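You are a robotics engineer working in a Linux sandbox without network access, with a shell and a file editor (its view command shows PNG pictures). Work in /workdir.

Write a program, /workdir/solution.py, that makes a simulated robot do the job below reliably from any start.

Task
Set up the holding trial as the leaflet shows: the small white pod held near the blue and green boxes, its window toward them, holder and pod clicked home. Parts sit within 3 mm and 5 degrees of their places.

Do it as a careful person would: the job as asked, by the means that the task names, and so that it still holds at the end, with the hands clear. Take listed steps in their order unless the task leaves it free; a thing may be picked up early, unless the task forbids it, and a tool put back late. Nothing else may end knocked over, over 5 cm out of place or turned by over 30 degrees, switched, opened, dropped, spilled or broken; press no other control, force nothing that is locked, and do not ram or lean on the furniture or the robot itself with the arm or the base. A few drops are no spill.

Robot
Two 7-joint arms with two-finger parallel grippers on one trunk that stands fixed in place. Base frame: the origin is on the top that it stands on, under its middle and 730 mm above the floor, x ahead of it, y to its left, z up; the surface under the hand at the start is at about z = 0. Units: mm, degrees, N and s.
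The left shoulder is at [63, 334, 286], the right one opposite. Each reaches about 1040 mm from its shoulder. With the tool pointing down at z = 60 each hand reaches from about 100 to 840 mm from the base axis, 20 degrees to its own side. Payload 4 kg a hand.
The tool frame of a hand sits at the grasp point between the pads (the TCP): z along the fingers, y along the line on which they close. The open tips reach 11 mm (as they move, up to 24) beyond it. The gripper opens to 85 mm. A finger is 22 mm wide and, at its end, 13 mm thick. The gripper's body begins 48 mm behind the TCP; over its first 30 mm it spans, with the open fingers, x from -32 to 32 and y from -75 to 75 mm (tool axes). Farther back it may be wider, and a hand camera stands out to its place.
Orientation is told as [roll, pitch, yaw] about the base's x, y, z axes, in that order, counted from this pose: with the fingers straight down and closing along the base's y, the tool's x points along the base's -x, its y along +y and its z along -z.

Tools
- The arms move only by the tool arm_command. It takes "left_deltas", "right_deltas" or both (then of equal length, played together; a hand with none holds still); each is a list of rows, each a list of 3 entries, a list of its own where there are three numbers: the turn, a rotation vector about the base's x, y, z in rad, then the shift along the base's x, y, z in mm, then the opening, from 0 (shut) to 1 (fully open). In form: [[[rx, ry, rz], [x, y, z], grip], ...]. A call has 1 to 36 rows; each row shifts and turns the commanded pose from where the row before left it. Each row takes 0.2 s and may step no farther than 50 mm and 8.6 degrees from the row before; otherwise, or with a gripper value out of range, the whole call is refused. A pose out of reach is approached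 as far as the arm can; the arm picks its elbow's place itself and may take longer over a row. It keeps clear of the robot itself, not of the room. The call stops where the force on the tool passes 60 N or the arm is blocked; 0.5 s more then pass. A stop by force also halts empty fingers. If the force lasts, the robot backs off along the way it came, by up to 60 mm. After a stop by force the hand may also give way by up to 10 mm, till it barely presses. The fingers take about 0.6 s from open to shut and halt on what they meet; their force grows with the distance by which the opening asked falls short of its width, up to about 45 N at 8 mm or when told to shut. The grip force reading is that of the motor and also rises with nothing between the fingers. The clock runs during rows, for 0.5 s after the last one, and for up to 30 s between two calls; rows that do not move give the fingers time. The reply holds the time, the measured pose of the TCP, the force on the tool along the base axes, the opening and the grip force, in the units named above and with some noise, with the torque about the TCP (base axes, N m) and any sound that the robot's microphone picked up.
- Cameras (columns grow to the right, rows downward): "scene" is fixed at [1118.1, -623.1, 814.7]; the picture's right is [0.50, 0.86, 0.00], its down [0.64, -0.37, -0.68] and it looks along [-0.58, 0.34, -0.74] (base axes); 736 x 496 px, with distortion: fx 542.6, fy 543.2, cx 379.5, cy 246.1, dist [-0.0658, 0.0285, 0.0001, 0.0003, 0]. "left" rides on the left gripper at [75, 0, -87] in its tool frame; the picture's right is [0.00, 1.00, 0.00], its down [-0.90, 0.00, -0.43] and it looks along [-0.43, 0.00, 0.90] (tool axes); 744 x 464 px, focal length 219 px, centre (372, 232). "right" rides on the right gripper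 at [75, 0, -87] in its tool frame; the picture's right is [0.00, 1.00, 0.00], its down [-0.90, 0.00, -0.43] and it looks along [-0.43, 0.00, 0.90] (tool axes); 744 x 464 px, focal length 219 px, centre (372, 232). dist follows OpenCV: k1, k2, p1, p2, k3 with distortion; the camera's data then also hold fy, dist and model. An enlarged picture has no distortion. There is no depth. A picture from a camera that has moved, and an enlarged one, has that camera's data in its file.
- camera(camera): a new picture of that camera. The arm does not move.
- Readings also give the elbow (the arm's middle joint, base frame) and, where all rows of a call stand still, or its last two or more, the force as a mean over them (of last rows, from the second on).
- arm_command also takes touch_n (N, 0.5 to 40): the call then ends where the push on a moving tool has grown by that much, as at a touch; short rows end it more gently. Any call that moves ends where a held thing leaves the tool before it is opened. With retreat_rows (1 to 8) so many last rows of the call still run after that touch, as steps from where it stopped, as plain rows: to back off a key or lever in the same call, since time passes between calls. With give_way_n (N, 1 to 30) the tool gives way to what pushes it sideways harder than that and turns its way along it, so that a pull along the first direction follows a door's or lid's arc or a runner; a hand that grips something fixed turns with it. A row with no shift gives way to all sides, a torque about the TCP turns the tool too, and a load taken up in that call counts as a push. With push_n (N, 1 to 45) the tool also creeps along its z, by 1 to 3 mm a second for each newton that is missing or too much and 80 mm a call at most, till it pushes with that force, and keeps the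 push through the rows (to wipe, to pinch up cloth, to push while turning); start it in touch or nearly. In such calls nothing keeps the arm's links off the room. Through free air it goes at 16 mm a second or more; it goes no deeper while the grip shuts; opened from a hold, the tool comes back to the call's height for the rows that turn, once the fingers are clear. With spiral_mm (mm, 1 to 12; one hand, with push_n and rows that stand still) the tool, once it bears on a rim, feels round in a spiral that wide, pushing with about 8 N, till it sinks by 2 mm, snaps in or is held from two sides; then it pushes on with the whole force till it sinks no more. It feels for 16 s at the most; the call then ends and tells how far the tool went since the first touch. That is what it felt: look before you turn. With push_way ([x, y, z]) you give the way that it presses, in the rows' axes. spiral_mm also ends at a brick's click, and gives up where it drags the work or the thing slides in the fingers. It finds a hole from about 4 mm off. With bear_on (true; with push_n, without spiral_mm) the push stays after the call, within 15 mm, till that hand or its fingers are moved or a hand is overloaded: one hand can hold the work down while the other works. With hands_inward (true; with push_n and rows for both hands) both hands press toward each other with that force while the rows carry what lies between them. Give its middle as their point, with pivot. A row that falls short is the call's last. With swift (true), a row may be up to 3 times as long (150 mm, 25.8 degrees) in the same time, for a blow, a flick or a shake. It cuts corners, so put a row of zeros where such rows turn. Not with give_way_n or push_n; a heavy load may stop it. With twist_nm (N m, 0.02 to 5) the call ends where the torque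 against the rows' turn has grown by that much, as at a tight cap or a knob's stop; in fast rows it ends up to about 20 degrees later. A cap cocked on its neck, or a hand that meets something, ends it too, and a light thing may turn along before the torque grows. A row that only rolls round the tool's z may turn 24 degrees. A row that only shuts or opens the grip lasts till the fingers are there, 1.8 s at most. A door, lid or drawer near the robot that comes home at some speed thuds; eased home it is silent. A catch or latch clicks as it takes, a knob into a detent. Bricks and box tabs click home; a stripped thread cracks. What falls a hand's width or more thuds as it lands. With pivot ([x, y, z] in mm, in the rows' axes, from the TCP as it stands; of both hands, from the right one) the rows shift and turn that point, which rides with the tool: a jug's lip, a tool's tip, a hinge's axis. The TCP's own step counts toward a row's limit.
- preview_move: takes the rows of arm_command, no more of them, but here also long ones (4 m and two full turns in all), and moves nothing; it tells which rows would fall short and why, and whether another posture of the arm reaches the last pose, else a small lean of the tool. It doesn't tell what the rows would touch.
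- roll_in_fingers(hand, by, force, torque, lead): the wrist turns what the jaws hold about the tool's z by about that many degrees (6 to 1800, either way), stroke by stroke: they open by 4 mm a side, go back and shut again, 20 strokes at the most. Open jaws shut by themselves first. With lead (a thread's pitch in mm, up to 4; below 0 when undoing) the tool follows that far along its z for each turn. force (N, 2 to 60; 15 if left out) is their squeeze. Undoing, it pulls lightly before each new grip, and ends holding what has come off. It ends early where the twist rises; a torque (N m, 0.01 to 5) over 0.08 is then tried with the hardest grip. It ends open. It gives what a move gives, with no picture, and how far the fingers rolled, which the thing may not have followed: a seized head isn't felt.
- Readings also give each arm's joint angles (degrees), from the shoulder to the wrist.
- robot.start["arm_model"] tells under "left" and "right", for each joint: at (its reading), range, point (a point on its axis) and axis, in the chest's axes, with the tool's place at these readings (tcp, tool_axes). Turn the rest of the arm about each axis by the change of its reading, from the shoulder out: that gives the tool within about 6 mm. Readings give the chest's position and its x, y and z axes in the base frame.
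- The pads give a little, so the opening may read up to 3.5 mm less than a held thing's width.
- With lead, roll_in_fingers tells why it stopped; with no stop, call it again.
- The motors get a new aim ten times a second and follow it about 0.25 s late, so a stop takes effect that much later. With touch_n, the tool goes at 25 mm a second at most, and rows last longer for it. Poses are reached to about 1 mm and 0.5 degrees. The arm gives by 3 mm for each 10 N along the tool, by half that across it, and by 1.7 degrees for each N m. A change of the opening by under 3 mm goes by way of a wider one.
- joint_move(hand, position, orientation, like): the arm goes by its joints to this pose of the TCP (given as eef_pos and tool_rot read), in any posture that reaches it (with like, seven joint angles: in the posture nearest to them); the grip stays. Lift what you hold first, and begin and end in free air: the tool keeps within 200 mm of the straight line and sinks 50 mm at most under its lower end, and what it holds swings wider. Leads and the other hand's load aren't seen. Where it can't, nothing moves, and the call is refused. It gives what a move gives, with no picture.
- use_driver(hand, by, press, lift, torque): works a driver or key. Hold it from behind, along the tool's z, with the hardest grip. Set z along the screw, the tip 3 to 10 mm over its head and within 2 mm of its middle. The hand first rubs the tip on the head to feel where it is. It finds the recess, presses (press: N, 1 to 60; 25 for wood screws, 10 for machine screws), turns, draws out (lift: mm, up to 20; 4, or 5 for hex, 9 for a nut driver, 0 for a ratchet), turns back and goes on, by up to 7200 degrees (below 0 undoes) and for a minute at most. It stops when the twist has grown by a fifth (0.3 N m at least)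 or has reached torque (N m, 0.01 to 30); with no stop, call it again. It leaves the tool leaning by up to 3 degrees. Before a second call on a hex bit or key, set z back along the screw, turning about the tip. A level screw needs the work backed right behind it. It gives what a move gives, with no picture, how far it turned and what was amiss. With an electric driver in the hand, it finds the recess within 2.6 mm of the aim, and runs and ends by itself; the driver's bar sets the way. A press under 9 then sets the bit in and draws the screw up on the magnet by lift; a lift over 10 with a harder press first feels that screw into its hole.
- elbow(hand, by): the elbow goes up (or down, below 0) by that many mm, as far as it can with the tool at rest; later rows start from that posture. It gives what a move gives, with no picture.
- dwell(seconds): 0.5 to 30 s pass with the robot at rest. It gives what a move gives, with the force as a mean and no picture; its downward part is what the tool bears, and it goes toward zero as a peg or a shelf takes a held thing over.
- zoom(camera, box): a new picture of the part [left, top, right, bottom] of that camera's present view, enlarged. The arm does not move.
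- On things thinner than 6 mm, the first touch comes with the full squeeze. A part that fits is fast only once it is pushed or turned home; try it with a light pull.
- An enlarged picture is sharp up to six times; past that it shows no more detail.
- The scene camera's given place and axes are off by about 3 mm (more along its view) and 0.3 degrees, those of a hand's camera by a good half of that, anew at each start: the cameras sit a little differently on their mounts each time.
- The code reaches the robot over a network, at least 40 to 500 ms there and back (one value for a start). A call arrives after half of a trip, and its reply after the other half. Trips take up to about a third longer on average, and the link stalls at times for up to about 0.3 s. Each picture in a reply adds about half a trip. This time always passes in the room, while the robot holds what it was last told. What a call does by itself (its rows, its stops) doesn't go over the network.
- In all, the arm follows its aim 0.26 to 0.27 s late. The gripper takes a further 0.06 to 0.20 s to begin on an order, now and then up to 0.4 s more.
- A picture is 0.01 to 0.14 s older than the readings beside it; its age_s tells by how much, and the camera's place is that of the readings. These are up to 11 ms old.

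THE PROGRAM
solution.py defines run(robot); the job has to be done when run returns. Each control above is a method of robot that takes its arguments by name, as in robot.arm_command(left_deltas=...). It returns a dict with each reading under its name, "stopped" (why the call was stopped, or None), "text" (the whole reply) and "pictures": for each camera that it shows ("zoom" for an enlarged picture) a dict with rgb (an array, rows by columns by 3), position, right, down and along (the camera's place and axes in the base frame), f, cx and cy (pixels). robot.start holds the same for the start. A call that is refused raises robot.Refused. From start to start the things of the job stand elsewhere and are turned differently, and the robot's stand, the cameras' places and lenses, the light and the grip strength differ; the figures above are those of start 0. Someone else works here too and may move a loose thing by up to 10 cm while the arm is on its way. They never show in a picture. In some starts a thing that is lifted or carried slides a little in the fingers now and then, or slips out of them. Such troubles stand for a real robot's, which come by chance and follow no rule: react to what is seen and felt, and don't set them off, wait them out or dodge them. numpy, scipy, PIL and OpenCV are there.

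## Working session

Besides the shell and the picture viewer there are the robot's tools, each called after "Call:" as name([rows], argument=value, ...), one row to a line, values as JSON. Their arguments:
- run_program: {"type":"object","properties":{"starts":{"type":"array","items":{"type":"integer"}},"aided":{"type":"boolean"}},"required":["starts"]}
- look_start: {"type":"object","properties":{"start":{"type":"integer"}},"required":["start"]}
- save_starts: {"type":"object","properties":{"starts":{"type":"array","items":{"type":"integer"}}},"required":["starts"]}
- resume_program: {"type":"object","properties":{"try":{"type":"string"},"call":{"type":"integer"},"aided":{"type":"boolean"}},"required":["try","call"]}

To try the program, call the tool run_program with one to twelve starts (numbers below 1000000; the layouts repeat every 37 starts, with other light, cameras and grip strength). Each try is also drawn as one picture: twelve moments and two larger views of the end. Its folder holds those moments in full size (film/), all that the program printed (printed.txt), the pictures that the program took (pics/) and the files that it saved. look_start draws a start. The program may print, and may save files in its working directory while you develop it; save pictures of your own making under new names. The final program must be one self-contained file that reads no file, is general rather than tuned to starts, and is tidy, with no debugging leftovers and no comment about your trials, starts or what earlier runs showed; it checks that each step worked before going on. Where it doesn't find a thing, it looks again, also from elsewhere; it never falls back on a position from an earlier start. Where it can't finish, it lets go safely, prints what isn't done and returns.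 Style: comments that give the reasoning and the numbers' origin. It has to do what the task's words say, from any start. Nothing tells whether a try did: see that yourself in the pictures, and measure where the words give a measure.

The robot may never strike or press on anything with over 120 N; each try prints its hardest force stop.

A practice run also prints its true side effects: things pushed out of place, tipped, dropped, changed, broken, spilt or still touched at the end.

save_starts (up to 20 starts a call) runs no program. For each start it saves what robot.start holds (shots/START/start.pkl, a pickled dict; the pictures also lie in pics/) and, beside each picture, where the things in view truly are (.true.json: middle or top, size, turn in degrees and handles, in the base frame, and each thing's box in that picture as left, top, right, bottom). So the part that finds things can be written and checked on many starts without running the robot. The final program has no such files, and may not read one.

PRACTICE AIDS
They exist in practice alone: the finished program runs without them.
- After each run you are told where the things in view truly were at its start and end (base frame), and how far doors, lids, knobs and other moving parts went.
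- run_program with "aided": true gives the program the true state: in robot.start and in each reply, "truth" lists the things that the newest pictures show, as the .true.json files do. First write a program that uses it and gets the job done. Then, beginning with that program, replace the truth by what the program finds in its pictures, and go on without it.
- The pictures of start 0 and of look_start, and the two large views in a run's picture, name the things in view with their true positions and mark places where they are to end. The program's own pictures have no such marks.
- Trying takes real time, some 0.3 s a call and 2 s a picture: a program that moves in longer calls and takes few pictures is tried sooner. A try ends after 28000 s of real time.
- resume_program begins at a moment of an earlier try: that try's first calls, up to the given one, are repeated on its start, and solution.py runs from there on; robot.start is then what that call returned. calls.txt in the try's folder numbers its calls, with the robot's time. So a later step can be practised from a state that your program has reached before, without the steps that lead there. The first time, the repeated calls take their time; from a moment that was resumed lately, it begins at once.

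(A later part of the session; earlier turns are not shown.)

```bash
cd /workdir; cat src/50_planning.py src/40_kinematics.py
```

```text
# ---------------------------------------------------------------------------- planning

MAT = 4  # The parts mat is this thick; the fingers treat the whole table as that high.
HEADROOM = 135  # The empty hand travels above the tallest part, wherever that has been put.
PLAY = 14  # The fingers open this much wider than the part, to go round it or to let go.
BACK = frame(place=(0, 0, -60))  # From a grasp to where the fingers are clear of the part.
LIFT = 30  # A gripped part first rises this far: out of the deepest hole, 18 mm.
STEEPEST = 62  # Tilted farther from straight down, the hand's body is too near the table.
CAMERA = (75, 0, -87)  # The hand camera's place in the tool frame, by the robot's manual.

# A camera that looks straight down, with the top of its picture toward x.
DOWNWARD = np.array([[0, -1, 0], [-1, 0, 0], [0, 0, -1.0]])


def tilt(tools):
    return np.degrees(np.arccos(np.clip(-tools[..., 2, 2], -1, 1)))


@functools.cache
def grasps_of(part):
    """For each way to close on the part: its width, tool poses in its frame and their costs."""
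    sets = []
    for axis, held in part.grips:
        width = held[1, axis] - held[0, axis]
        closing, along = np.eye(3)[axis], np.eye(3)[axis - 1]
        square = np.c_[np.cross(closing, along), closing, along]
        rotations = turn(closing, np.arange(0, 360, 10)) @ square
        rotations = np.concatenate([rotations, rotations @ turn(Z, 180)])
        deepest = 0.6 * np.delete(held[1] - held[0], axis).min()
        tips = [(aside, 0, depth - finger_reach(width))
                for aside in (0, -10, 10, -22, 22) for depth in np.linspace(-deepest, deepest, 13)]
        poses = (frame(rotations, held.mean(0))[:, None] @ frame(place=tips)).reshape(-1, 4, 4)
        pad = apply(poses, [(x, 0, finger_reach(width) - z)
                            for x in range(-10, 11, 4) for z in range(1, 38, 2)])
        touching = ((pad >= held[0]) & (pad <= held[1])).all(2)
        area = 4 * 2 * touching.sum(1)
        centre = (pad * touching[..., None]).sum(1) / np.maximum(touching.sum(1), 1)[:, None]
        # A wide contact holds best, and one in line with the part's middle pushes it straight.
        lever = np.linalg.norm((centre - part.middle) * (1, 1, 0.2), axis=1)
        # Seen straight along its axis, a part doesn't show how it pivots in the fingers.
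        end_on = ramp(unit(apply(poses, CAMERA) - part.middle)[:, 2], 0.95, 0.99)
        costs, keep = 500 / np.maximum(area, 1) + lever / 8 + 2 * end_on, area >= 56
        for boxes, least in ((gripper_boxes(width)[2:], 5), (gripper_boxes(width + 6)[:2], 1.5),
                             (swept_gripper(width + PLAY), 1.5)):
            keep[keep] = gap(poses[keep], boxes, np.eye(4), part.boxes) > least
        sets.append((width, poses[keep], costs[keep]))
    return sets


def swept_gripper(width):
    """The room that the gripper passes through on its way from BACK."""
    return gripper_boxes(width) + [BACK[:3, 3], (0, 0, 0)]


class Room:
    """Where things stand, and the viewpoints, grasps and ways that keep clear of them.

    A load is what moves with the tool: a list of (pose in the tool frame, boxes).
    """

    def __init__(self, model):
        self.model, self.poses = model, {}
        self.bare = np.zeros((0, 3))  # Places on the table at which a part may be set down.
        self.tried = {part: [] for part in PARTS}  # The grasps so far; a new try prefers others.
        column, parked_arm = box(46, 46, (0, 340)), box((-60, 460), (-110, 70), (280, 800))
        mast = np.array([box(80, 80, (0, 130)), box(25, 25, (0, 900))])
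        self.robot = [(frame(place=model.base), column[None]), (np.eye(4), mast),
                      (frame(place=model.base * (1, -1, 1)), np.array([column, parked_arm]))]

    def solids(self, *without):
        """The known things, and the robot's own columns, mast and left arm."""
        return self.robot + [(pose, shape.boxes) for shape, pose in self.poses.items()
                             if shape not in without]

    def seat(self, part):
        parent, origin = SEATS[part]
        return self.poses[parent] @ frame(place=origin)

    def place(self, shape):
        """The seat as it is when the parts under it sit dead true."""
        if shape is PLATE:
            return self.poses[PLATE]
        parent, origin = SEATS[shape]
        return self.place(parent) @ frame(place=origin)

    def clearance(self, tools, load, *without):
        """The least gap, up to 40 mm, between the load at each tool pose and all else."""
        least = np.full(len(tools), 40.0)
        for offset, boxes in load:
            poses = tools @ offset
            least = np.minimum(least, lowest(poses, boxes) - MAT)
            for pose, solid in self.solids(*without):
                near = gap(poses, hull(boxes), pose, hull(solid)) < least
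                if near.any():
                    least[near] = np.minimum(least[near], gap(poses[near], boxes, pose, solid))
        return least

    def reach(self, tools, seeds=None):
        """As Kinematics.solve, but the margin also counts the links' room, 3 mm like a degree."""
        postures, margin = self.model.solve(tools, seeds)
        joints = self.model.forward(postures)[1]
        links = np.concatenate([np.linspace(joints[:, 3], joints[:, end], 8) for end in (1, 5)])
        # The links are 92 mm thick, and the robot won't move them within 40 mm of itself.
        limits = [(solid, 100) for solid in self.robot[1:]]
        if LEAFLET in self.poses:
            limits.append(((self.poses[LEAFLET], LEAFLET.boxes), 72))
        for solid, least in limits:
            margin = np.minimum(margin, (distance_to(links, *solid).min(0) - least) / 3)
        return postures, margin

    def strain(self, tools, width, part, slack=0):
        """What it costs to grip or let go of the part at each tool pose; infinite if it can't be.

        slack: 0 for a plan, and 1 to carry it out when the part has shifted in the fingers.
        """
        costs, able = tilt(tools) / 10, tilt(tools) < STEEPEST + 4 * slack
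        if able.any():
            hand = np.concatenate([gripper_boxes(width)[:2], swept_gripper(width + PLAY)])
            room = self.clearance(tools[able], [(np.eye(4), hand)], part)
            costs[able] += 3 * ramp(room, 10, 0)
            able[able] = room > 2 - 2 * slack
        for way in (tools, tools @ BACK, moved(tools, LIFT * Z)):
            if able.any():
                margin = self.reach(way[able])[1]
                costs[able] += ramp(margin, 8, 0) + 10 * ramp(margin, 0, -SPARE)
                able[able] = margin > -SPARE + 1.5 * (1 - slack)
        return np.where(able, costs, np.inf)

    def cheapest(self, part, width, grasps, costs, targets):
        """The best of the grasps with the best of the targets: (cost, grasp, target), or None.

        targets: poses for the part, and their costs.
        """
        tools = (targets[0][:, None] @ grasps).reshape(-1, 4, 4)
        costs = np.add.outer(targets[1], costs).ravel()
        hopes = np.where(tilt(tools) < STEEPEST, costs + tilt(tools) / 10, np.inf)
        order, best = np.argsort(hopes)[:min(np.isfinite(hopes).sum(), 4000)], (np.inf, None)
        for first in range(0, len(order), 250):
            batch = order[first:first + 250]
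            if hopes[batch[0]] > best[0] - 1:
                break
            totals = costs[batch] + self.strain(tools[batch], width, part)
            best = min(best, (totals.min(), batch[totals.argmin()]), key=lambda entry: entry[0])
        if best[1] is not None:
            return best[0], grasps[best[1] % len(grasps)], targets[0][best[1] // len(grasps)]

    def transfer(self, part, grips, targets):
        """How to take the part to one of the targets: (width, grasp, target), or None."""
        plans = []
        for width, grasps, costs in grips:
            costs = costs + self.strain(self.poses[part] @ grasps, width, part)
            for tried in self.tried[part]:
                costs += 1.5 * (angle_between(grasps, tried) < 25)
            able = np.isfinite(costs)
            plan = self.cheapest(part, width, grasps[able], costs[able], targets)
            if plan:
                plans.append((plan[0], width, *plan[1:]))
        return min(plans, key=lambda plan: plan[0])[1:] if plans else None

    def seating_grips(self, part):
        """The grasps by which the part may be seated, as grasps_of gives them.

        Gripped over its tabs or from aside the holder pivots, so those are its last resort.
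        """
        if part is not HOLDER or len(self.tried[part]) > 4:
            return grasps_of(part)
        width, grasps, costs = grasps_of(part)[1]
        return [(width, grasps[tilt(grasps) < 45], costs[tilt(grasps) < 45])]

    def seats(self, part):
        """The part's poses in its seat, as targets."""
        return self.seat(part) @ part.same, np.zeros(len(part.same))

    def prospects(self, part, poses):
        """What it costs to seat the part from each pose: 30 if that takes another stop."""
        best = np.full(len(poses), 30.0)
        for width, grasps, costs in self.seating_grips(part):
            costs = costs + self.strain(self.place(part) @ grasps, width, part)
            tools = poses[:, None] @ grasps
            fair = (tilt(tools) < STEEPEST) & (lowest(tools, gripper_boxes(width)) > MAT + 2)
            # Only ten of the likeliest grasps are checked; chance spreads them out.
            hopes = np.where(fair, costs + 4 * RANDOM.random(len(costs)), np.inf)
            picks = np.argsort(hopes)[:, :10]
            strains = self.strain((poses[:, None] @ grasps[picks]).reshape(-1, 4, 4), width, part)
            best = np.minimum(best, (costs[picks] + strains.reshape(picks.shape)).min(1))
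        return best

    def stops(self, part, now):
        """Targets on the bare table, in easy reach on the part's way from here to its place."""
        spots = self.bare[abs(np.linalg.norm(self.bare - self.model.base, axis=1) - 490) < 190]
        rooms = np.min([distance_to(spots + 15 * Z, *solid) for solid in self.solids(part)], axis=0)
        detours = sum(np.linalg.norm(spots - end[:3, 3], axis=1) for end in (now, self.place(part)))
        costs, chosen = detours / 200 + 4 * ramp(rooms, 140, 60), []
        for index in np.argsort(costs):
            apart = all(np.linalg.norm(spots[index] - spots[other]) > 100 for other in chosen)
            if len(chosen) < 4 and apart and rooms[index] > part.radius + 10:
                chosen.append(index)
        turned = part.resting(np.array([turn(Z, heading) @ rest for rest in part.rests
                                        for heading in range(0, 360, 30)]))
        poses = moved(turned, spots[chosen, None]).reshape(-1, 4, 4)
        # Upright is best. Failing that, another face should come down, to get on from there.
        prices = 5 * (1 - poses[:, 2, 2]) + 3 * (poses[:, 2, :3] @ now[2, :3] > 0.9)
        prices += np.repeat(costs[chosen], len(turned)) + self.prospects(part, poses)
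        prices += RANDOM.random(len(poses))
        return (poses[:, None] @ part.same).reshape(-1, 4, 4), np.repeat(prices, len(part.same))

    def viewpoints(self, shape, pose, mount, posture, used):
        """Tool poses for a close look, the best first, unlike the camera poses used so far."""
        middle, cameras, costs = apply(pose, shape.middle), [], []
        for slant, distance in itertools.product((-45, -30, -15, 20, 35, 50), (220, 280, 350)):
            # The fingers begin just under the picture's centre, so the thing must be above it.
            above = np.degrees(np.arcsin(shape.radius / distance)) - 3
            headings = turn(Z, np.arange(0, 360, 30))
            eyes = middle + distance * headings @ turn(Y, -slant) @ Z
            cameras += list(frame(headings @ turn(Y, above - slant) @ DOWNWARD, eyes))
            costs += [distance / 100 + abs(abs(slant) - 35) / 20] * len(eyes)
        cameras, costs = np.array(cameras), np.array(costs)
        tools, eyes, hand = cameras @ inverse(mount), cameras[:, :3, 3], gripper_boxes(WIDEST)
        postures, margin = self.reach(tools)
        room = self.clearance(tools, [(np.eye(4), hand)])
        able = (margin > 3) & (room > 30) & (lowest(tools, hand) > HEADROOM)
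        points = apply(pose, shape.sparse[0][::3])
        costs += 8 * hidden(points, eyes[:, None], self.solids(shape)).mean(1)
        costs += abs(postures - posture).max(1) / 150
        for camera in used:
            cosine = unit(eyes - middle) @ unit(camera[:3, 3] - middle)
            costs += 6 * np.exp(-(np.degrees(np.arccos(np.clip(cosine, -1, 1))) / 35) ** 2)
            costs += 2 * np.exp(-(angle_between(cameras, camera) / 60) ** 2)
        return tools[able][costs[able].argsort()]

    def route(self, start, goal, load, floor):
        """Three runs of poses: up, across and down.

        The load crosses as little above the floor level as it can: the lower a part is
        carried, the less it bounces if it slips out.
        """
        for least, more in itertools.product((18, 9, 3), (0, 20, 45, 75, 110, 150, 200)):
            tops = [self.raised(end, load, floor + more) for end in (start, goal)]
            if any(top is None for top in tops):
                continue
            for across in self.crossings(*tops):
                bottom = min(lowest(across @ offset, boxes).min() for offset, boxes in load)
                if bottom > floor - 8 and self.clearance(across, load).min() > least:
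                    return tops[0][None], across, goal[None]
        raise Setback("there is no clear way for the hand")

    def raised(self, tool, load, level):
        """The pose with the load up at that level: straight up, or aslant where the reach ends."""
        rise = level - min(lowest(tool @ offset, boxes) for offset, boxes in load)
        if rise <= 0:
            return tool
        inward = unit((self.model.base - tool[:3, 3]) * (1, 1, 0))
        tops = moved(tool, rise * (Z + np.outer((0, 0.3, -0.3, 0.6, -0.6, 1), inward)))
        for top in tops[self.reach(tops)[1] > -SPARE]:
            room = self.clearance(np.array([tool, *line(tool, top, 8)]), load)
            if room.min() >= min(room[0] - 0.5, 6):
                return top

    def crossings(self, start, goal):
        """Ways from one pose to the other within reach: straight, then as the joints swing.

        The hand turns as the joints do, since the short way round may be past a joint's stop.
        """
        ends = self.model.solve(np.array([start, goal]))[0]
        swing, distance = abs(ends[1] - ends[0]).max(), np.linalg.norm((goal - start)[:3, 3])
        postures = np.linspace(*ends, int(max(swing / 6, distance / 25)) + 2)
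        swung = self.model.forward(postures)[0]
        swung[0], swung[-1] = start, goal
        straight = frame(swung[:, :3, :3], np.linspace(start[:3, 3], goal[:3, 3], len(swung)))
        for poses in (straight, swung):
            if self.reach(poses[1:], postures[1:])[1].min() > -SPARE:
                yield poses
# -------------------------------------------------------------------------- kinematics

DOWN = np.diag([-1.0, 1.0, -1.0])  # The tool's axes when all three angles read 0.

# Joint 1 keeps the arm ahead of the robot's mast.
# Joints 4 and 6 keep off the stretched poses, where the arm can't follow a straight line.
# Joint 7 keeps off its stops, since near them the robot swings the elbow down sideways.
LOWEST = np.array([-120, -60, -170, 16, -150, 14, -158])
HIGHEST = np.array([88, 110, 170, 141, 150, 113, 158])
SPARE = 4  # Degrees from these limits to the nearest true stop.


def tool_pose(reply, hand="right"):
    angles = Rotation.from_euler("xyz", reply[hand + "_tool_rot"], degrees=True)
    return frame(angles.as_matrix() @ DOWN, reply[hand + "_eef_pos"])


class Kinematics:
    """The right arm's model. Postures are arrays of seven joint angles, in stacks."""

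    def __init__(self, start):
        model = start["arm_model"]["right"]
        chest = frame(np.array(start["chest axes"]).T, start["chest position"])
        self.zero = np.array(model["at"])
        self.points = apply(chest, model["point"])
        self.axes = unit(np.array(model["axis"]) @ chest[:3, :3].T)
        self.tool = chest @ frame(np.array(model["tool_axes"]).T, model["tcp"])
        self.base = self.points[0] * (1, 1, 0)
        self.wrist_length = np.linalg.norm(self.tool[:3, 3] - self.points[5])

    def forward(self, postures):
        """The tool's poses, and the joints' places and axes."""
        chain, points, axes = np.eye(4), [], []
        for point, axis, angles in zip(self.points, self.axes, (postures - self.zero).T):
            rotation = turn(axis, angles)
            chain = chain @ frame(rotation, point - rotation @ point)
            points.append(apply(chain, point))
            axes.append(chain[..., :3, :3] @ axis)
        return chain @ self.tool, np.stack(points, -2), np.stack(axes, -2)

    def solve(self, poses, seeds=None):
        """Postures with the elbow straight up (joint 3 at 0), and how far inside the limits.

        That margin is in degrees, and below 0 for a pose out of reach.
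        """
        if seeds is None:
            wrist = apply(poses, -self.wrist_length * Z) - self.base
            seeds = np.tile([0.0, 35, 0, 85, 0, 60, 0], (len(poses), 1))
            seeds[:, 0] = np.degrees(np.arctan2(wrist[:, 1], wrist[:, 0]) * self.axes[0, 2])
            tools, _, axes = self.forward(seeds)
            seeds[:, 6] = np.degrees((turn_between(tools, poses) * axes[:, 6]).sum(1))
        postures, free = np.array(seeds, float), [0, 1, 3, 4, 5, 6]
        lever = 300.0  # mm that count like a radian: about the hand's length.
        for _ in range(16):
            tools, points, axes = self.forward(postures)
            error = np.c_[turn_between(tools, poses) * lever, poses[:, :3, 3] - tools[:, :3, 3]]
            swing = np.cross(axes, tools[:, None, :3, 3] - points)
            slopes = np.concatenate([axes * lever, swing], axis=2)[:, free]
            damped = slopes @ np.swapaxes(slopes, 1, 2) + 100 * np.eye(6)
            step = np.degrees(np.linalg.solve(damped, slopes @ error[..., None])[..., 0])
            postures[:, free] += step / np.maximum(1, abs(step).max(1, keepdims=True) / 25)
            postures[:, 3] = np.maximum(postures[:, 3], 5)
        postures = (postures + 180) % 360 - 180
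        margin = np.minimum(postures - LOWEST, HIGHEST - postures).min(1)
        return postures, np.where(np.linalg.norm(error, axis=1) < 1, margin, -99)
```

```bash
cd /workdir; cat src/10_geometry.py src/20_shapes.py
```

```text
"""Set up the holding trial as its leaflet shows.

The green box goes into the plate's pocket, the blue box into the green one's, the holder
into the plate's socket and the pod into the holder's cup. All four end up turned like the
plate, so that the pod's window faces the boxes.

The right arm does the work. Things are found by fitting their known edges and colours to
pictures. Each part is looked at before it is gripped, in the hand and after it is let go;
a part that lies, or is out of easy reach, is first set down upright on a free spot.

Units are mm, degrees, N and s. A pose is a 4 x 4 matrix in the base frame.
"""
import contextlib
import functools
import itertools
import re

import cv2
import numpy as np
from scipy import ndimage
from scipy.spatial import Delaunay
from scipy.spatial.transform import Rotation

X, Y, Z = np.eye(3)


class Setback(Exception):
    """A step did not work out; the caller looks again and tries anew."""


# ---------------------------------------------------------------------------- geometry

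def unit(v):
    return v / (np.linalg.norm(v, axis=-1, keepdims=True) + 1e-12)


def turn(axis, degrees):
    """Rotation matrix, or a stack of them for several angles."""
    return Rotation.from_rotvec(np.multiply.outer(np.radians(degrees), axis)).as_matrix()


def frame(rotation=np.eye(3), place=(0, 0, 0)):
    """Pose, or a stack of poses, from rotations and places."""
    rotation, place = np.asarray(rotation, float), np.asarray(place, float)
    pose = np.zeros(np.broadcast_shapes(rotation.shape[:-2], place.shape[:-1]) + (4, 4))
    pose[..., :3, :3], pose[..., :3, 3], pose[..., 3, 3] = rotation, place, 1
    return pose


def inverse(pose):
    return np.linalg.inv(pose)


def moved(pose, shift):
    """The pose shifted along the base's axes."""
    return frame(place=shift) @ pose


def apply(pose, points):
    points = np.asarray(points, float)
    if points.ndim == 1:
        return pose[..., :3, :3] @ points + pose[..., :3, 3]
    return points @ np.swapaxes(pose[..., :3, :3], -1, -2) + pose[..., None, :3, 3]


def twisted(vector, about=(0, 0, 0)):
    """The small motion (rotation vector in rad, then shift) about a point, as a pose."""
    rotation = Rotation.from_rotvec(vector[..., :3]).as_matrix()
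    return frame(rotation, vector[..., 3:] + about - rotation @ np.asarray(about, float))


def turn_between(start, end):
    """Rotation vector (rad, base axes) that turns one pose into the other."""
    change = end[..., :3, :3] @ np.swapaxes(start[..., :3, :3], -1, -2)
    return Rotation.from_matrix(change).as_rotvec()


def angle_between(start, end):
    return np.degrees(np.linalg.norm(turn_between(start, end), axis=-1))


def line(start, end, step):
    """Poses after start up to end, at most step mm and 7 degrees apart."""
    change = np.r_[turn_between(start, end), end[:3, 3] - start[:3, 3]]
    count = int(np.ceil(max(np.linalg.norm(change[3:]) / step, angle_between(start, end) / 7, 1)))
    return twisted(np.outer(np.arange(1, count + 1) / count, change), start[:3, 3]) @ start


def box(x, y, z):
    """A box as its lowest and highest corner; a single number is a half width."""
    return np.array([(-s, s) if np.isscalar(s) else sorted(s) for s in (x, y, z)], float).T


def corners(solid):
    return np.array(list(itertools.product(*solid.T)))


def hull(boxes):
    """The one box round several, as a set of boxes."""
    return np.array([[boxes[:, 0].min(0), boxes[:, 1].max(0)]])


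def lowest(poses, boxes):
    """The height of the boxes' lowest corner at each pose."""
    up, middle, half = poses[..., 2, :3], boxes.mean(1), (boxes[:, 1] - boxes[:, 0]) / 2
    return (up @ middle.T - abs(up) @ half.T).min(-1) + poses[..., 2, 3]


def widened(boxes, margin):
    return boxes + [[-margin], [margin]]


def distance_to(points, pose, boxes):
    """How far each point is from the nearest of the boxes."""
    own = ((points - pose[:3, 3]) @ pose[:3, :3])[..., None, :]
    return np.linalg.norm(own - np.clip(own, boxes[:, 0], boxes[:, 1]), axis=-1).min(-1)


def pierced(points, eye, boxes):
    """Whether the sight line from each point to the eye passes through one of the boxes."""
    points = np.asarray(points, np.float32)
    way = (eye - points).astype(np.float32)
    way[np.abs(way) < 1e-6] = 1e-6
    hit = np.zeros(points.shape[:-1], bool)
    for low, high in np.asarray(boxes, np.float32):
        a, b = (low - points) / way, (high - points) / way
        near, far = np.minimum(a, b), np.maximum(a, b)
        enter = np.maximum(np.maximum(near[..., 0], near[..., 1]), near[..., 2])
        leave = np.minimum(np.minimum(far[..., 0], far[..., 1]), far[..., 2])
        hit |= (leave > enter) & (leave > 0) & (enter < 1)
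    return hit


def hidden(points, eyes, solids):
    """The same for solids, each given as its pose and its boxes."""
    points, eyes = np.broadcast_arrays(points, eyes)
    hit = np.zeros(points.shape[:-1], bool)
    for pose, boxes in solids:
        ends, starts = ((v[~hit] - pose[:3, 3]) @ pose[:3, :3] for v in (points, eyes))
        behind = pierced(ends, starts, hull(boxes))
        behind[behind] = pierced(ends[behind], starts[behind], boxes)
        hit[~hit] = behind
    return hit


def gap(poses, boxes, other_pose, other_boxes):
    """Least gap between two sets of boxes, for each pose of the first; below 0 if they overlap.

    By the separating axis theorem: it is the widest gap along the 15 axes of a pair.
    """
    own = (inverse(other_pose) @ poses).astype(np.float32)
    sides = np.swapaxes(own[:, :3, :3], 1, 2)
    fixed = np.broadcast_to(np.eye(3, dtype=np.float32), sides.shape)
    crossed = np.cross(sides[:, :, None], fixed[:, None]).reshape(-1, 9, 3)
    crossed[np.linalg.norm(crossed, axis=2) < 1e-3] = Z
    axes = np.concatenate([sides, fixed, unit(crossed)], axis=1)

    def spans(directions, solids):
        low, high = solids.astype(np.float32).transpose(1, 2, 0)
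        return directions @ (high + low) / 2, abs(directions) @ (high - low) / 2

    middle, half = spans(axes @ own[:, :3, :3], boxes)
    other_middle, other_half = spans(axes, other_boxes)
    middle = middle + axes @ own[:, :3, 3:]
    apart = abs(middle[..., None] - other_middle[:, :, None]) - half[..., None]
    return (apart - other_half[:, :, None]).max(1).min((1, 2))
# ------------------------------------------------------------------------------ shapes
# Sizes are measured from enlarged pictures. Each part's frame has its origin in the middle
# of its underside, z up, and x toward the socket's end of the plate when it is in place.

ROUNDING = 0.3  # Edges are rounded by about 1 mm, so they show 0.3 mm inside the sharp box.


def outline(solid, axis, side, skip=0.0):
    """The four edges of one face of a box, each shortened by skip at both ends."""
    a, b = [k for k in range(3) if k != axis]
    edges = []
    for along, across in ((a, b), (b, a)):
        for end in (0, 1):
            edge = solid.copy()
            edge[:, axis], edge[:, across] = solid[side, axis], solid[end, across]
            edge[:, along] += (skip, -skip)
            edges.append(edge)
    return edges


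def posts(solid):
    """The four upright edges of a box."""
    return list(corners(solid).reshape(4, 2, 3))


def cage(solid, inset=ROUNDING):
    """All twelve edges of a box."""
    solid = widened(solid, -inset)
    return outline(solid, 2, 0) + outline(solid, 2, 1) + posts(solid)


def hollowed(solid, hole):
    """The floor and the four walls that a hole from above leaves of a box."""
    pieces = []
    for axis, side in ((2, 0), (0, 0), (0, 1), (1, 0), (1, 1)):
        piece = solid.copy()
        piece[1 - side, axis] = hole[side, axis]
        pieces.append(piece)
    return pieces


def speckles(solid, colour):
    """Four spots of a colour on each face of a box."""
    middle, half = solid.mean(0), (solid[1] - solid[0]) / 2
    return [(middle + half * np.roll((side, a, b), axis), colour)
            for axis in range(3) for side in (-1, 1) for a in (-0.6, 0.6) for b in (-0.6, 0.6)]


def along_edges(edges, spacing):
    """Points on the edges, clear of the corners, and the edges' directions there."""
    points, ways = [], []
    for start, end in np.array(edges, float):
        count = max(1, round(np.linalg.norm(end - start) / spacing))
        shares = 0.08 + 0.84 * (np.arange(count) + 0.5) / count
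        points += [start + (end - start) * share for share in shares]
        ways += [unit(end - start)] * count
    return np.array(points), np.array(ways)


UPRIGHT = [np.eye(3)]
LYING = [turn(axis, angle) for axis in (X, Y) for angle in (90, -90)]
ANY_FACE = UPRIGHT + LYING + [turn(X, 180)]
HALF_TURNS = [np.eye(3), turn(Z, 180), turn(X, 180), turn(Y, 180)]


class Shape:
    """What a thing looks like, and the room it takes.

    boxes: its solid. edges: the lines it shows. spots: points with their colour.
    key: the colour that gives it away and the point where that is. rests: how it can lie.
    alike: turns about its middle after which it looks similar. same: those that change nothing.
    grips: the axes along which the fingers may close, each with the box that they then hold.
    """

    def __init__(self, name, boxes, edges, spots, key, rests=UPRIGHT, alike=UPRIGHT,
                 same=UPRIGHT, grips=()):
        self.name, self.boxes, self.rests, self.grips = name, np.array(boxes), rests, grips
        self.key_colour, self.key_point = key[0], np.array(key[1], float)
        self.bounds = hull(self.boxes)[0]
        self.middle = self.bounds.mean(0)
        self.radius = np.linalg.norm(self.bounds[1] - self.middle)
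        self.alike, self.same = (np.array([frame(r, self.middle - r @ self.middle) for r in turns])
                                 for turns in (alike, same))
        self.sparse = along_edges(edges, self.radius / 5)
        self.spacing = min(self.radius / 25, 6)
        self.dense = along_edges(edges, self.spacing)
        self.spots = np.array([point for point, _ in spots], float)
        self.spot_colours = np.array([colour for _, colour in spots])

    def resting(self, rotations, floor=0.0):
        """Poses with these rotations, the middle over the origin, the lowest corner on a floor."""
        places = -rotations @ self.middle
        places[..., 2] = floor - lowest(frame(rotations), self.boxes)
        return frame(rotations, places)

    def error(self, pose, goal):
        """Distance and angle from a pose to the nearest one that counts as the goal."""
        distance = np.linalg.norm(apply(pose, self.middle) - apply(goal, self.middle))
        return distance, angle_between(pose, goal @ self.same).min()


def plate_shape():
    slab, pocket = box(115, 60, (0, 15.5)), box((-78.6, 6.6), 28.6, (9, 15.5))
    collar, socket = box((44, 88), 22, (15.5, 34)), box((50.5, 81.5), 15.5, (16, 34))
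    label = box((-80, 20), (-54, -38), (15.5, 15.5))
    rim = widened(collar, -ROUNDING)
    edges = (outline(slab, 2, 1, skip=8) + outline(pocket, 2, 1) + outline(rim, 2, 1, skip=2)
             + outline(socket, 2, 1) + outline(label, 2, 1))
    spots = [((x, y, 16), "yellow") for x in (-76, -55, -30, -5, 16) for y in (-52, -40)]
    spots += [((x, y, 16), "dark") for x in (-100, 30, 102) for y in (-45, 0, 45)]
    return Shape("plate", hollowed(slab, pocket) + hollowed(collar, socket), edges, spots,
                 key=("yellow", (-30, -46, 16)))


def green_shape():
    body, pocket = box(42, 28, (0, 42)), box((-13.6, 37.6), 22.6, (34, 42))
    # It is too long to grip end to end, but the pocket's thick wall can be pinched that way.
    wall, solid_end = box((-42, -13.6), 22.6, (34, 42)), box((-42, -13.6), 28, (0, 42))
    return Shape("green box", hollowed(body, pocket), cage(body) + cage(pocket, 0),
                 speckles(body, "green"), key=("green", (0, 0, 21)), rests=ANY_FACE,
                 alike=HALF_TURNS, grips=[(0, wall), (1, body), (2, solid_end)])


def blue_shape():
    body = box(25, 22, (0, 62))
    return Shape("blue box", [body], cage(body), speckles(body, "blue"),
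                 key=("blue", (0, 0, 31)), rests=UPRIGHT + LYING[::2], same=HALF_TURNS,
                 grips=[(0, body), (1, body), (2, body)])


def holder_shape():
    foot, stem = box(15, 15, (0, 32)), box(6.5, 6.5, (32, 71))
    cup, well = box(17.5, 22.5, (71, 90)), box(14.4, 19.4, (76, 90))
    tabs = [box((14.4, 18.4), (6 * side, 16 * side), (90, 113)) for side in (1, -1)]
    edges = cage(foot) + cage(cup) + outline(well, 2, 1) + outline(well, 2, 0)
    spots = speckles(cup, "black")
    for tab in tabs:
        shank = tab - [[0, 0, 0], [0, 0, 6]]  # The last 6 mm taper to an edge at the back.
        edges += posts(shank) + outline(tab, 0, 1)[1:2]
        spots += speckles(shank, "orange")[:8]
    return Shape("holder", [foot, stem] + hollowed(cup, well) + tabs, edges, spots,
                 key=("orange", (16, 0, 101)), rests=UPRIGHT + LYING, alike=HALF_TURNS[:2],
                 grips=[(0, cup), (1, cup)])


def pod_shape():
    body, top = box(14, 19, (0, 57)), box(11.3, 16.3, (57, 60))
    window = box((-14, -14), 12, (31.5, 50))
    spots = [(point, "white") for point, _ in speckles(body, "white")
             if point[0] > -14 or point[2] < 28]
    for y, z in itertools.product((-8, 8), (35, 41, 47)):
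        # Where the window would be if the pod were turned, it is white.
        spots += [((-14, y, z), "black"), ((14, y, z), "white"), ((14, y, 60 - z), "white")]
    spots += [((x, y, 60), "white") for x in (-7, 7) for y in (-10, 10)]
    # Only its lower edges are rounded.
    edges = (outline(widened(body, -ROUNDING), 2, 0) + posts(body) + outline(body, 2, 1)
             + outline(top, 2, 1) + outline(window, 0, 0))
    return Shape("pod", [body, top], edges, spots, key=("pale corner", (0, 0, 30)),
                 rests=ANY_FACE, alike=HALF_TURNS, grips=[(0, body), (1, body)])


def leaflet_shape():
    """A board that leans back at 60 degrees; x runs along its foot and y up its face."""
    board, top_view = box(210, (3, 303), (-4, 0)), box((58, 196), (31, 103), (0, 0))
    rules = [((-202, y, 0), (202, y, 0)) for y in (142, 274)]
    rules += [((x, low, 0), (x, high, 0)) for x, low, high in
              ((-100, 9, 274), (52, 9, 142), (0, 142, 274), (100, 142, 274))]
    drawn = {"green": [(-62, 205), (-38, 208), (-46, 48), (89, 67), (-15, 260)],
             "blue": [(114, 67), (-34, 78), (42, 217), (83, 260)],
             "dark": [(68, 67), (142, 85), (185, 42), (-172, 186), (-72, 36)],
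             "white": [(-175, 105), (-70, 115), (125, 19), (120, 290), (-165, 228), (20, 25)]}
    spots = [((x, y, 0), colour) for colour, places in drawn.items() for x, y in places]
    prop = [box(190, (50, 190), (-85, -4)), box(190, (80, 130), (-135, -4))]
    return Shape("leaflet", [board] + prop, outline(board, 2, 1) + outline(top_view, 2, 1) + rules,
                 spots, key=("green", (-50, 205, 0)), rests=[turn(X, 60)])


PLATE, LEAFLET = plate_shape(), leaflet_shape()
GREEN, BLUE, HOLDER, POD = green_shape(), blue_shape(), holder_shape(), pod_shape()

# The leaflet's steps in their order: what each part goes into, and its origin's place there.
SEATS = {GREEN: (PLATE, (-36, 0, 9)), BLUE: (GREEN, (12, 0, 34)),
         HOLDER: (PLATE, (66, 0, 16)), POD: (HOLDER, (0, 0, 75.7))}
DEPTHS = {GREEN: 6.5, BLUE: 8, HOLDER: 18, POD: 14.3}  # From each seat's rim to its floor.
PARTS = list(SEATS)
CLICKING = (HOLDER, POD)

WIDEST = 85.0


def finger_reach(width):
    """How far the tips stand beyond the TCP; the fingers swing forward as they shut."""
    return 24 - 13 * (width / WIDEST) ** 3


def gripper_boxes(width):
    """The gripper in its tool frame, measured from pictures of it. The pads come first."""
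    half, tip = width / 2, finger_reach(width)
    fingers = [(11, half, half + 13, tip - 38, tip),  # pad
               (15, half, half + 33, tip - 60, tip - 38),  # knuckle
               (18, np.clip(half - 1, 0, 28), half + 10, -80, tip - 52),  # inner link
               (14, 55, 75, -105, -37)]  # outer link
    boxes = [box(x, (side * y0, side * y1), (z0, z1))
             for x, y0, y1, z0, z1 in fingers for side in (1, -1)]
    return np.array(boxes + [box(22, 42, (-105, -56)),  # palm
                             box(46, 46, (-310, -105)),  # body and wrist
                             box((-53, -30), 18, (-122, -84)),  # box opposite the camera
                             box((40, 83), 46, (-166, -137)),  # bracket over the camera
                             box((40, 99), 17, (-124, -85))])  # camera
```

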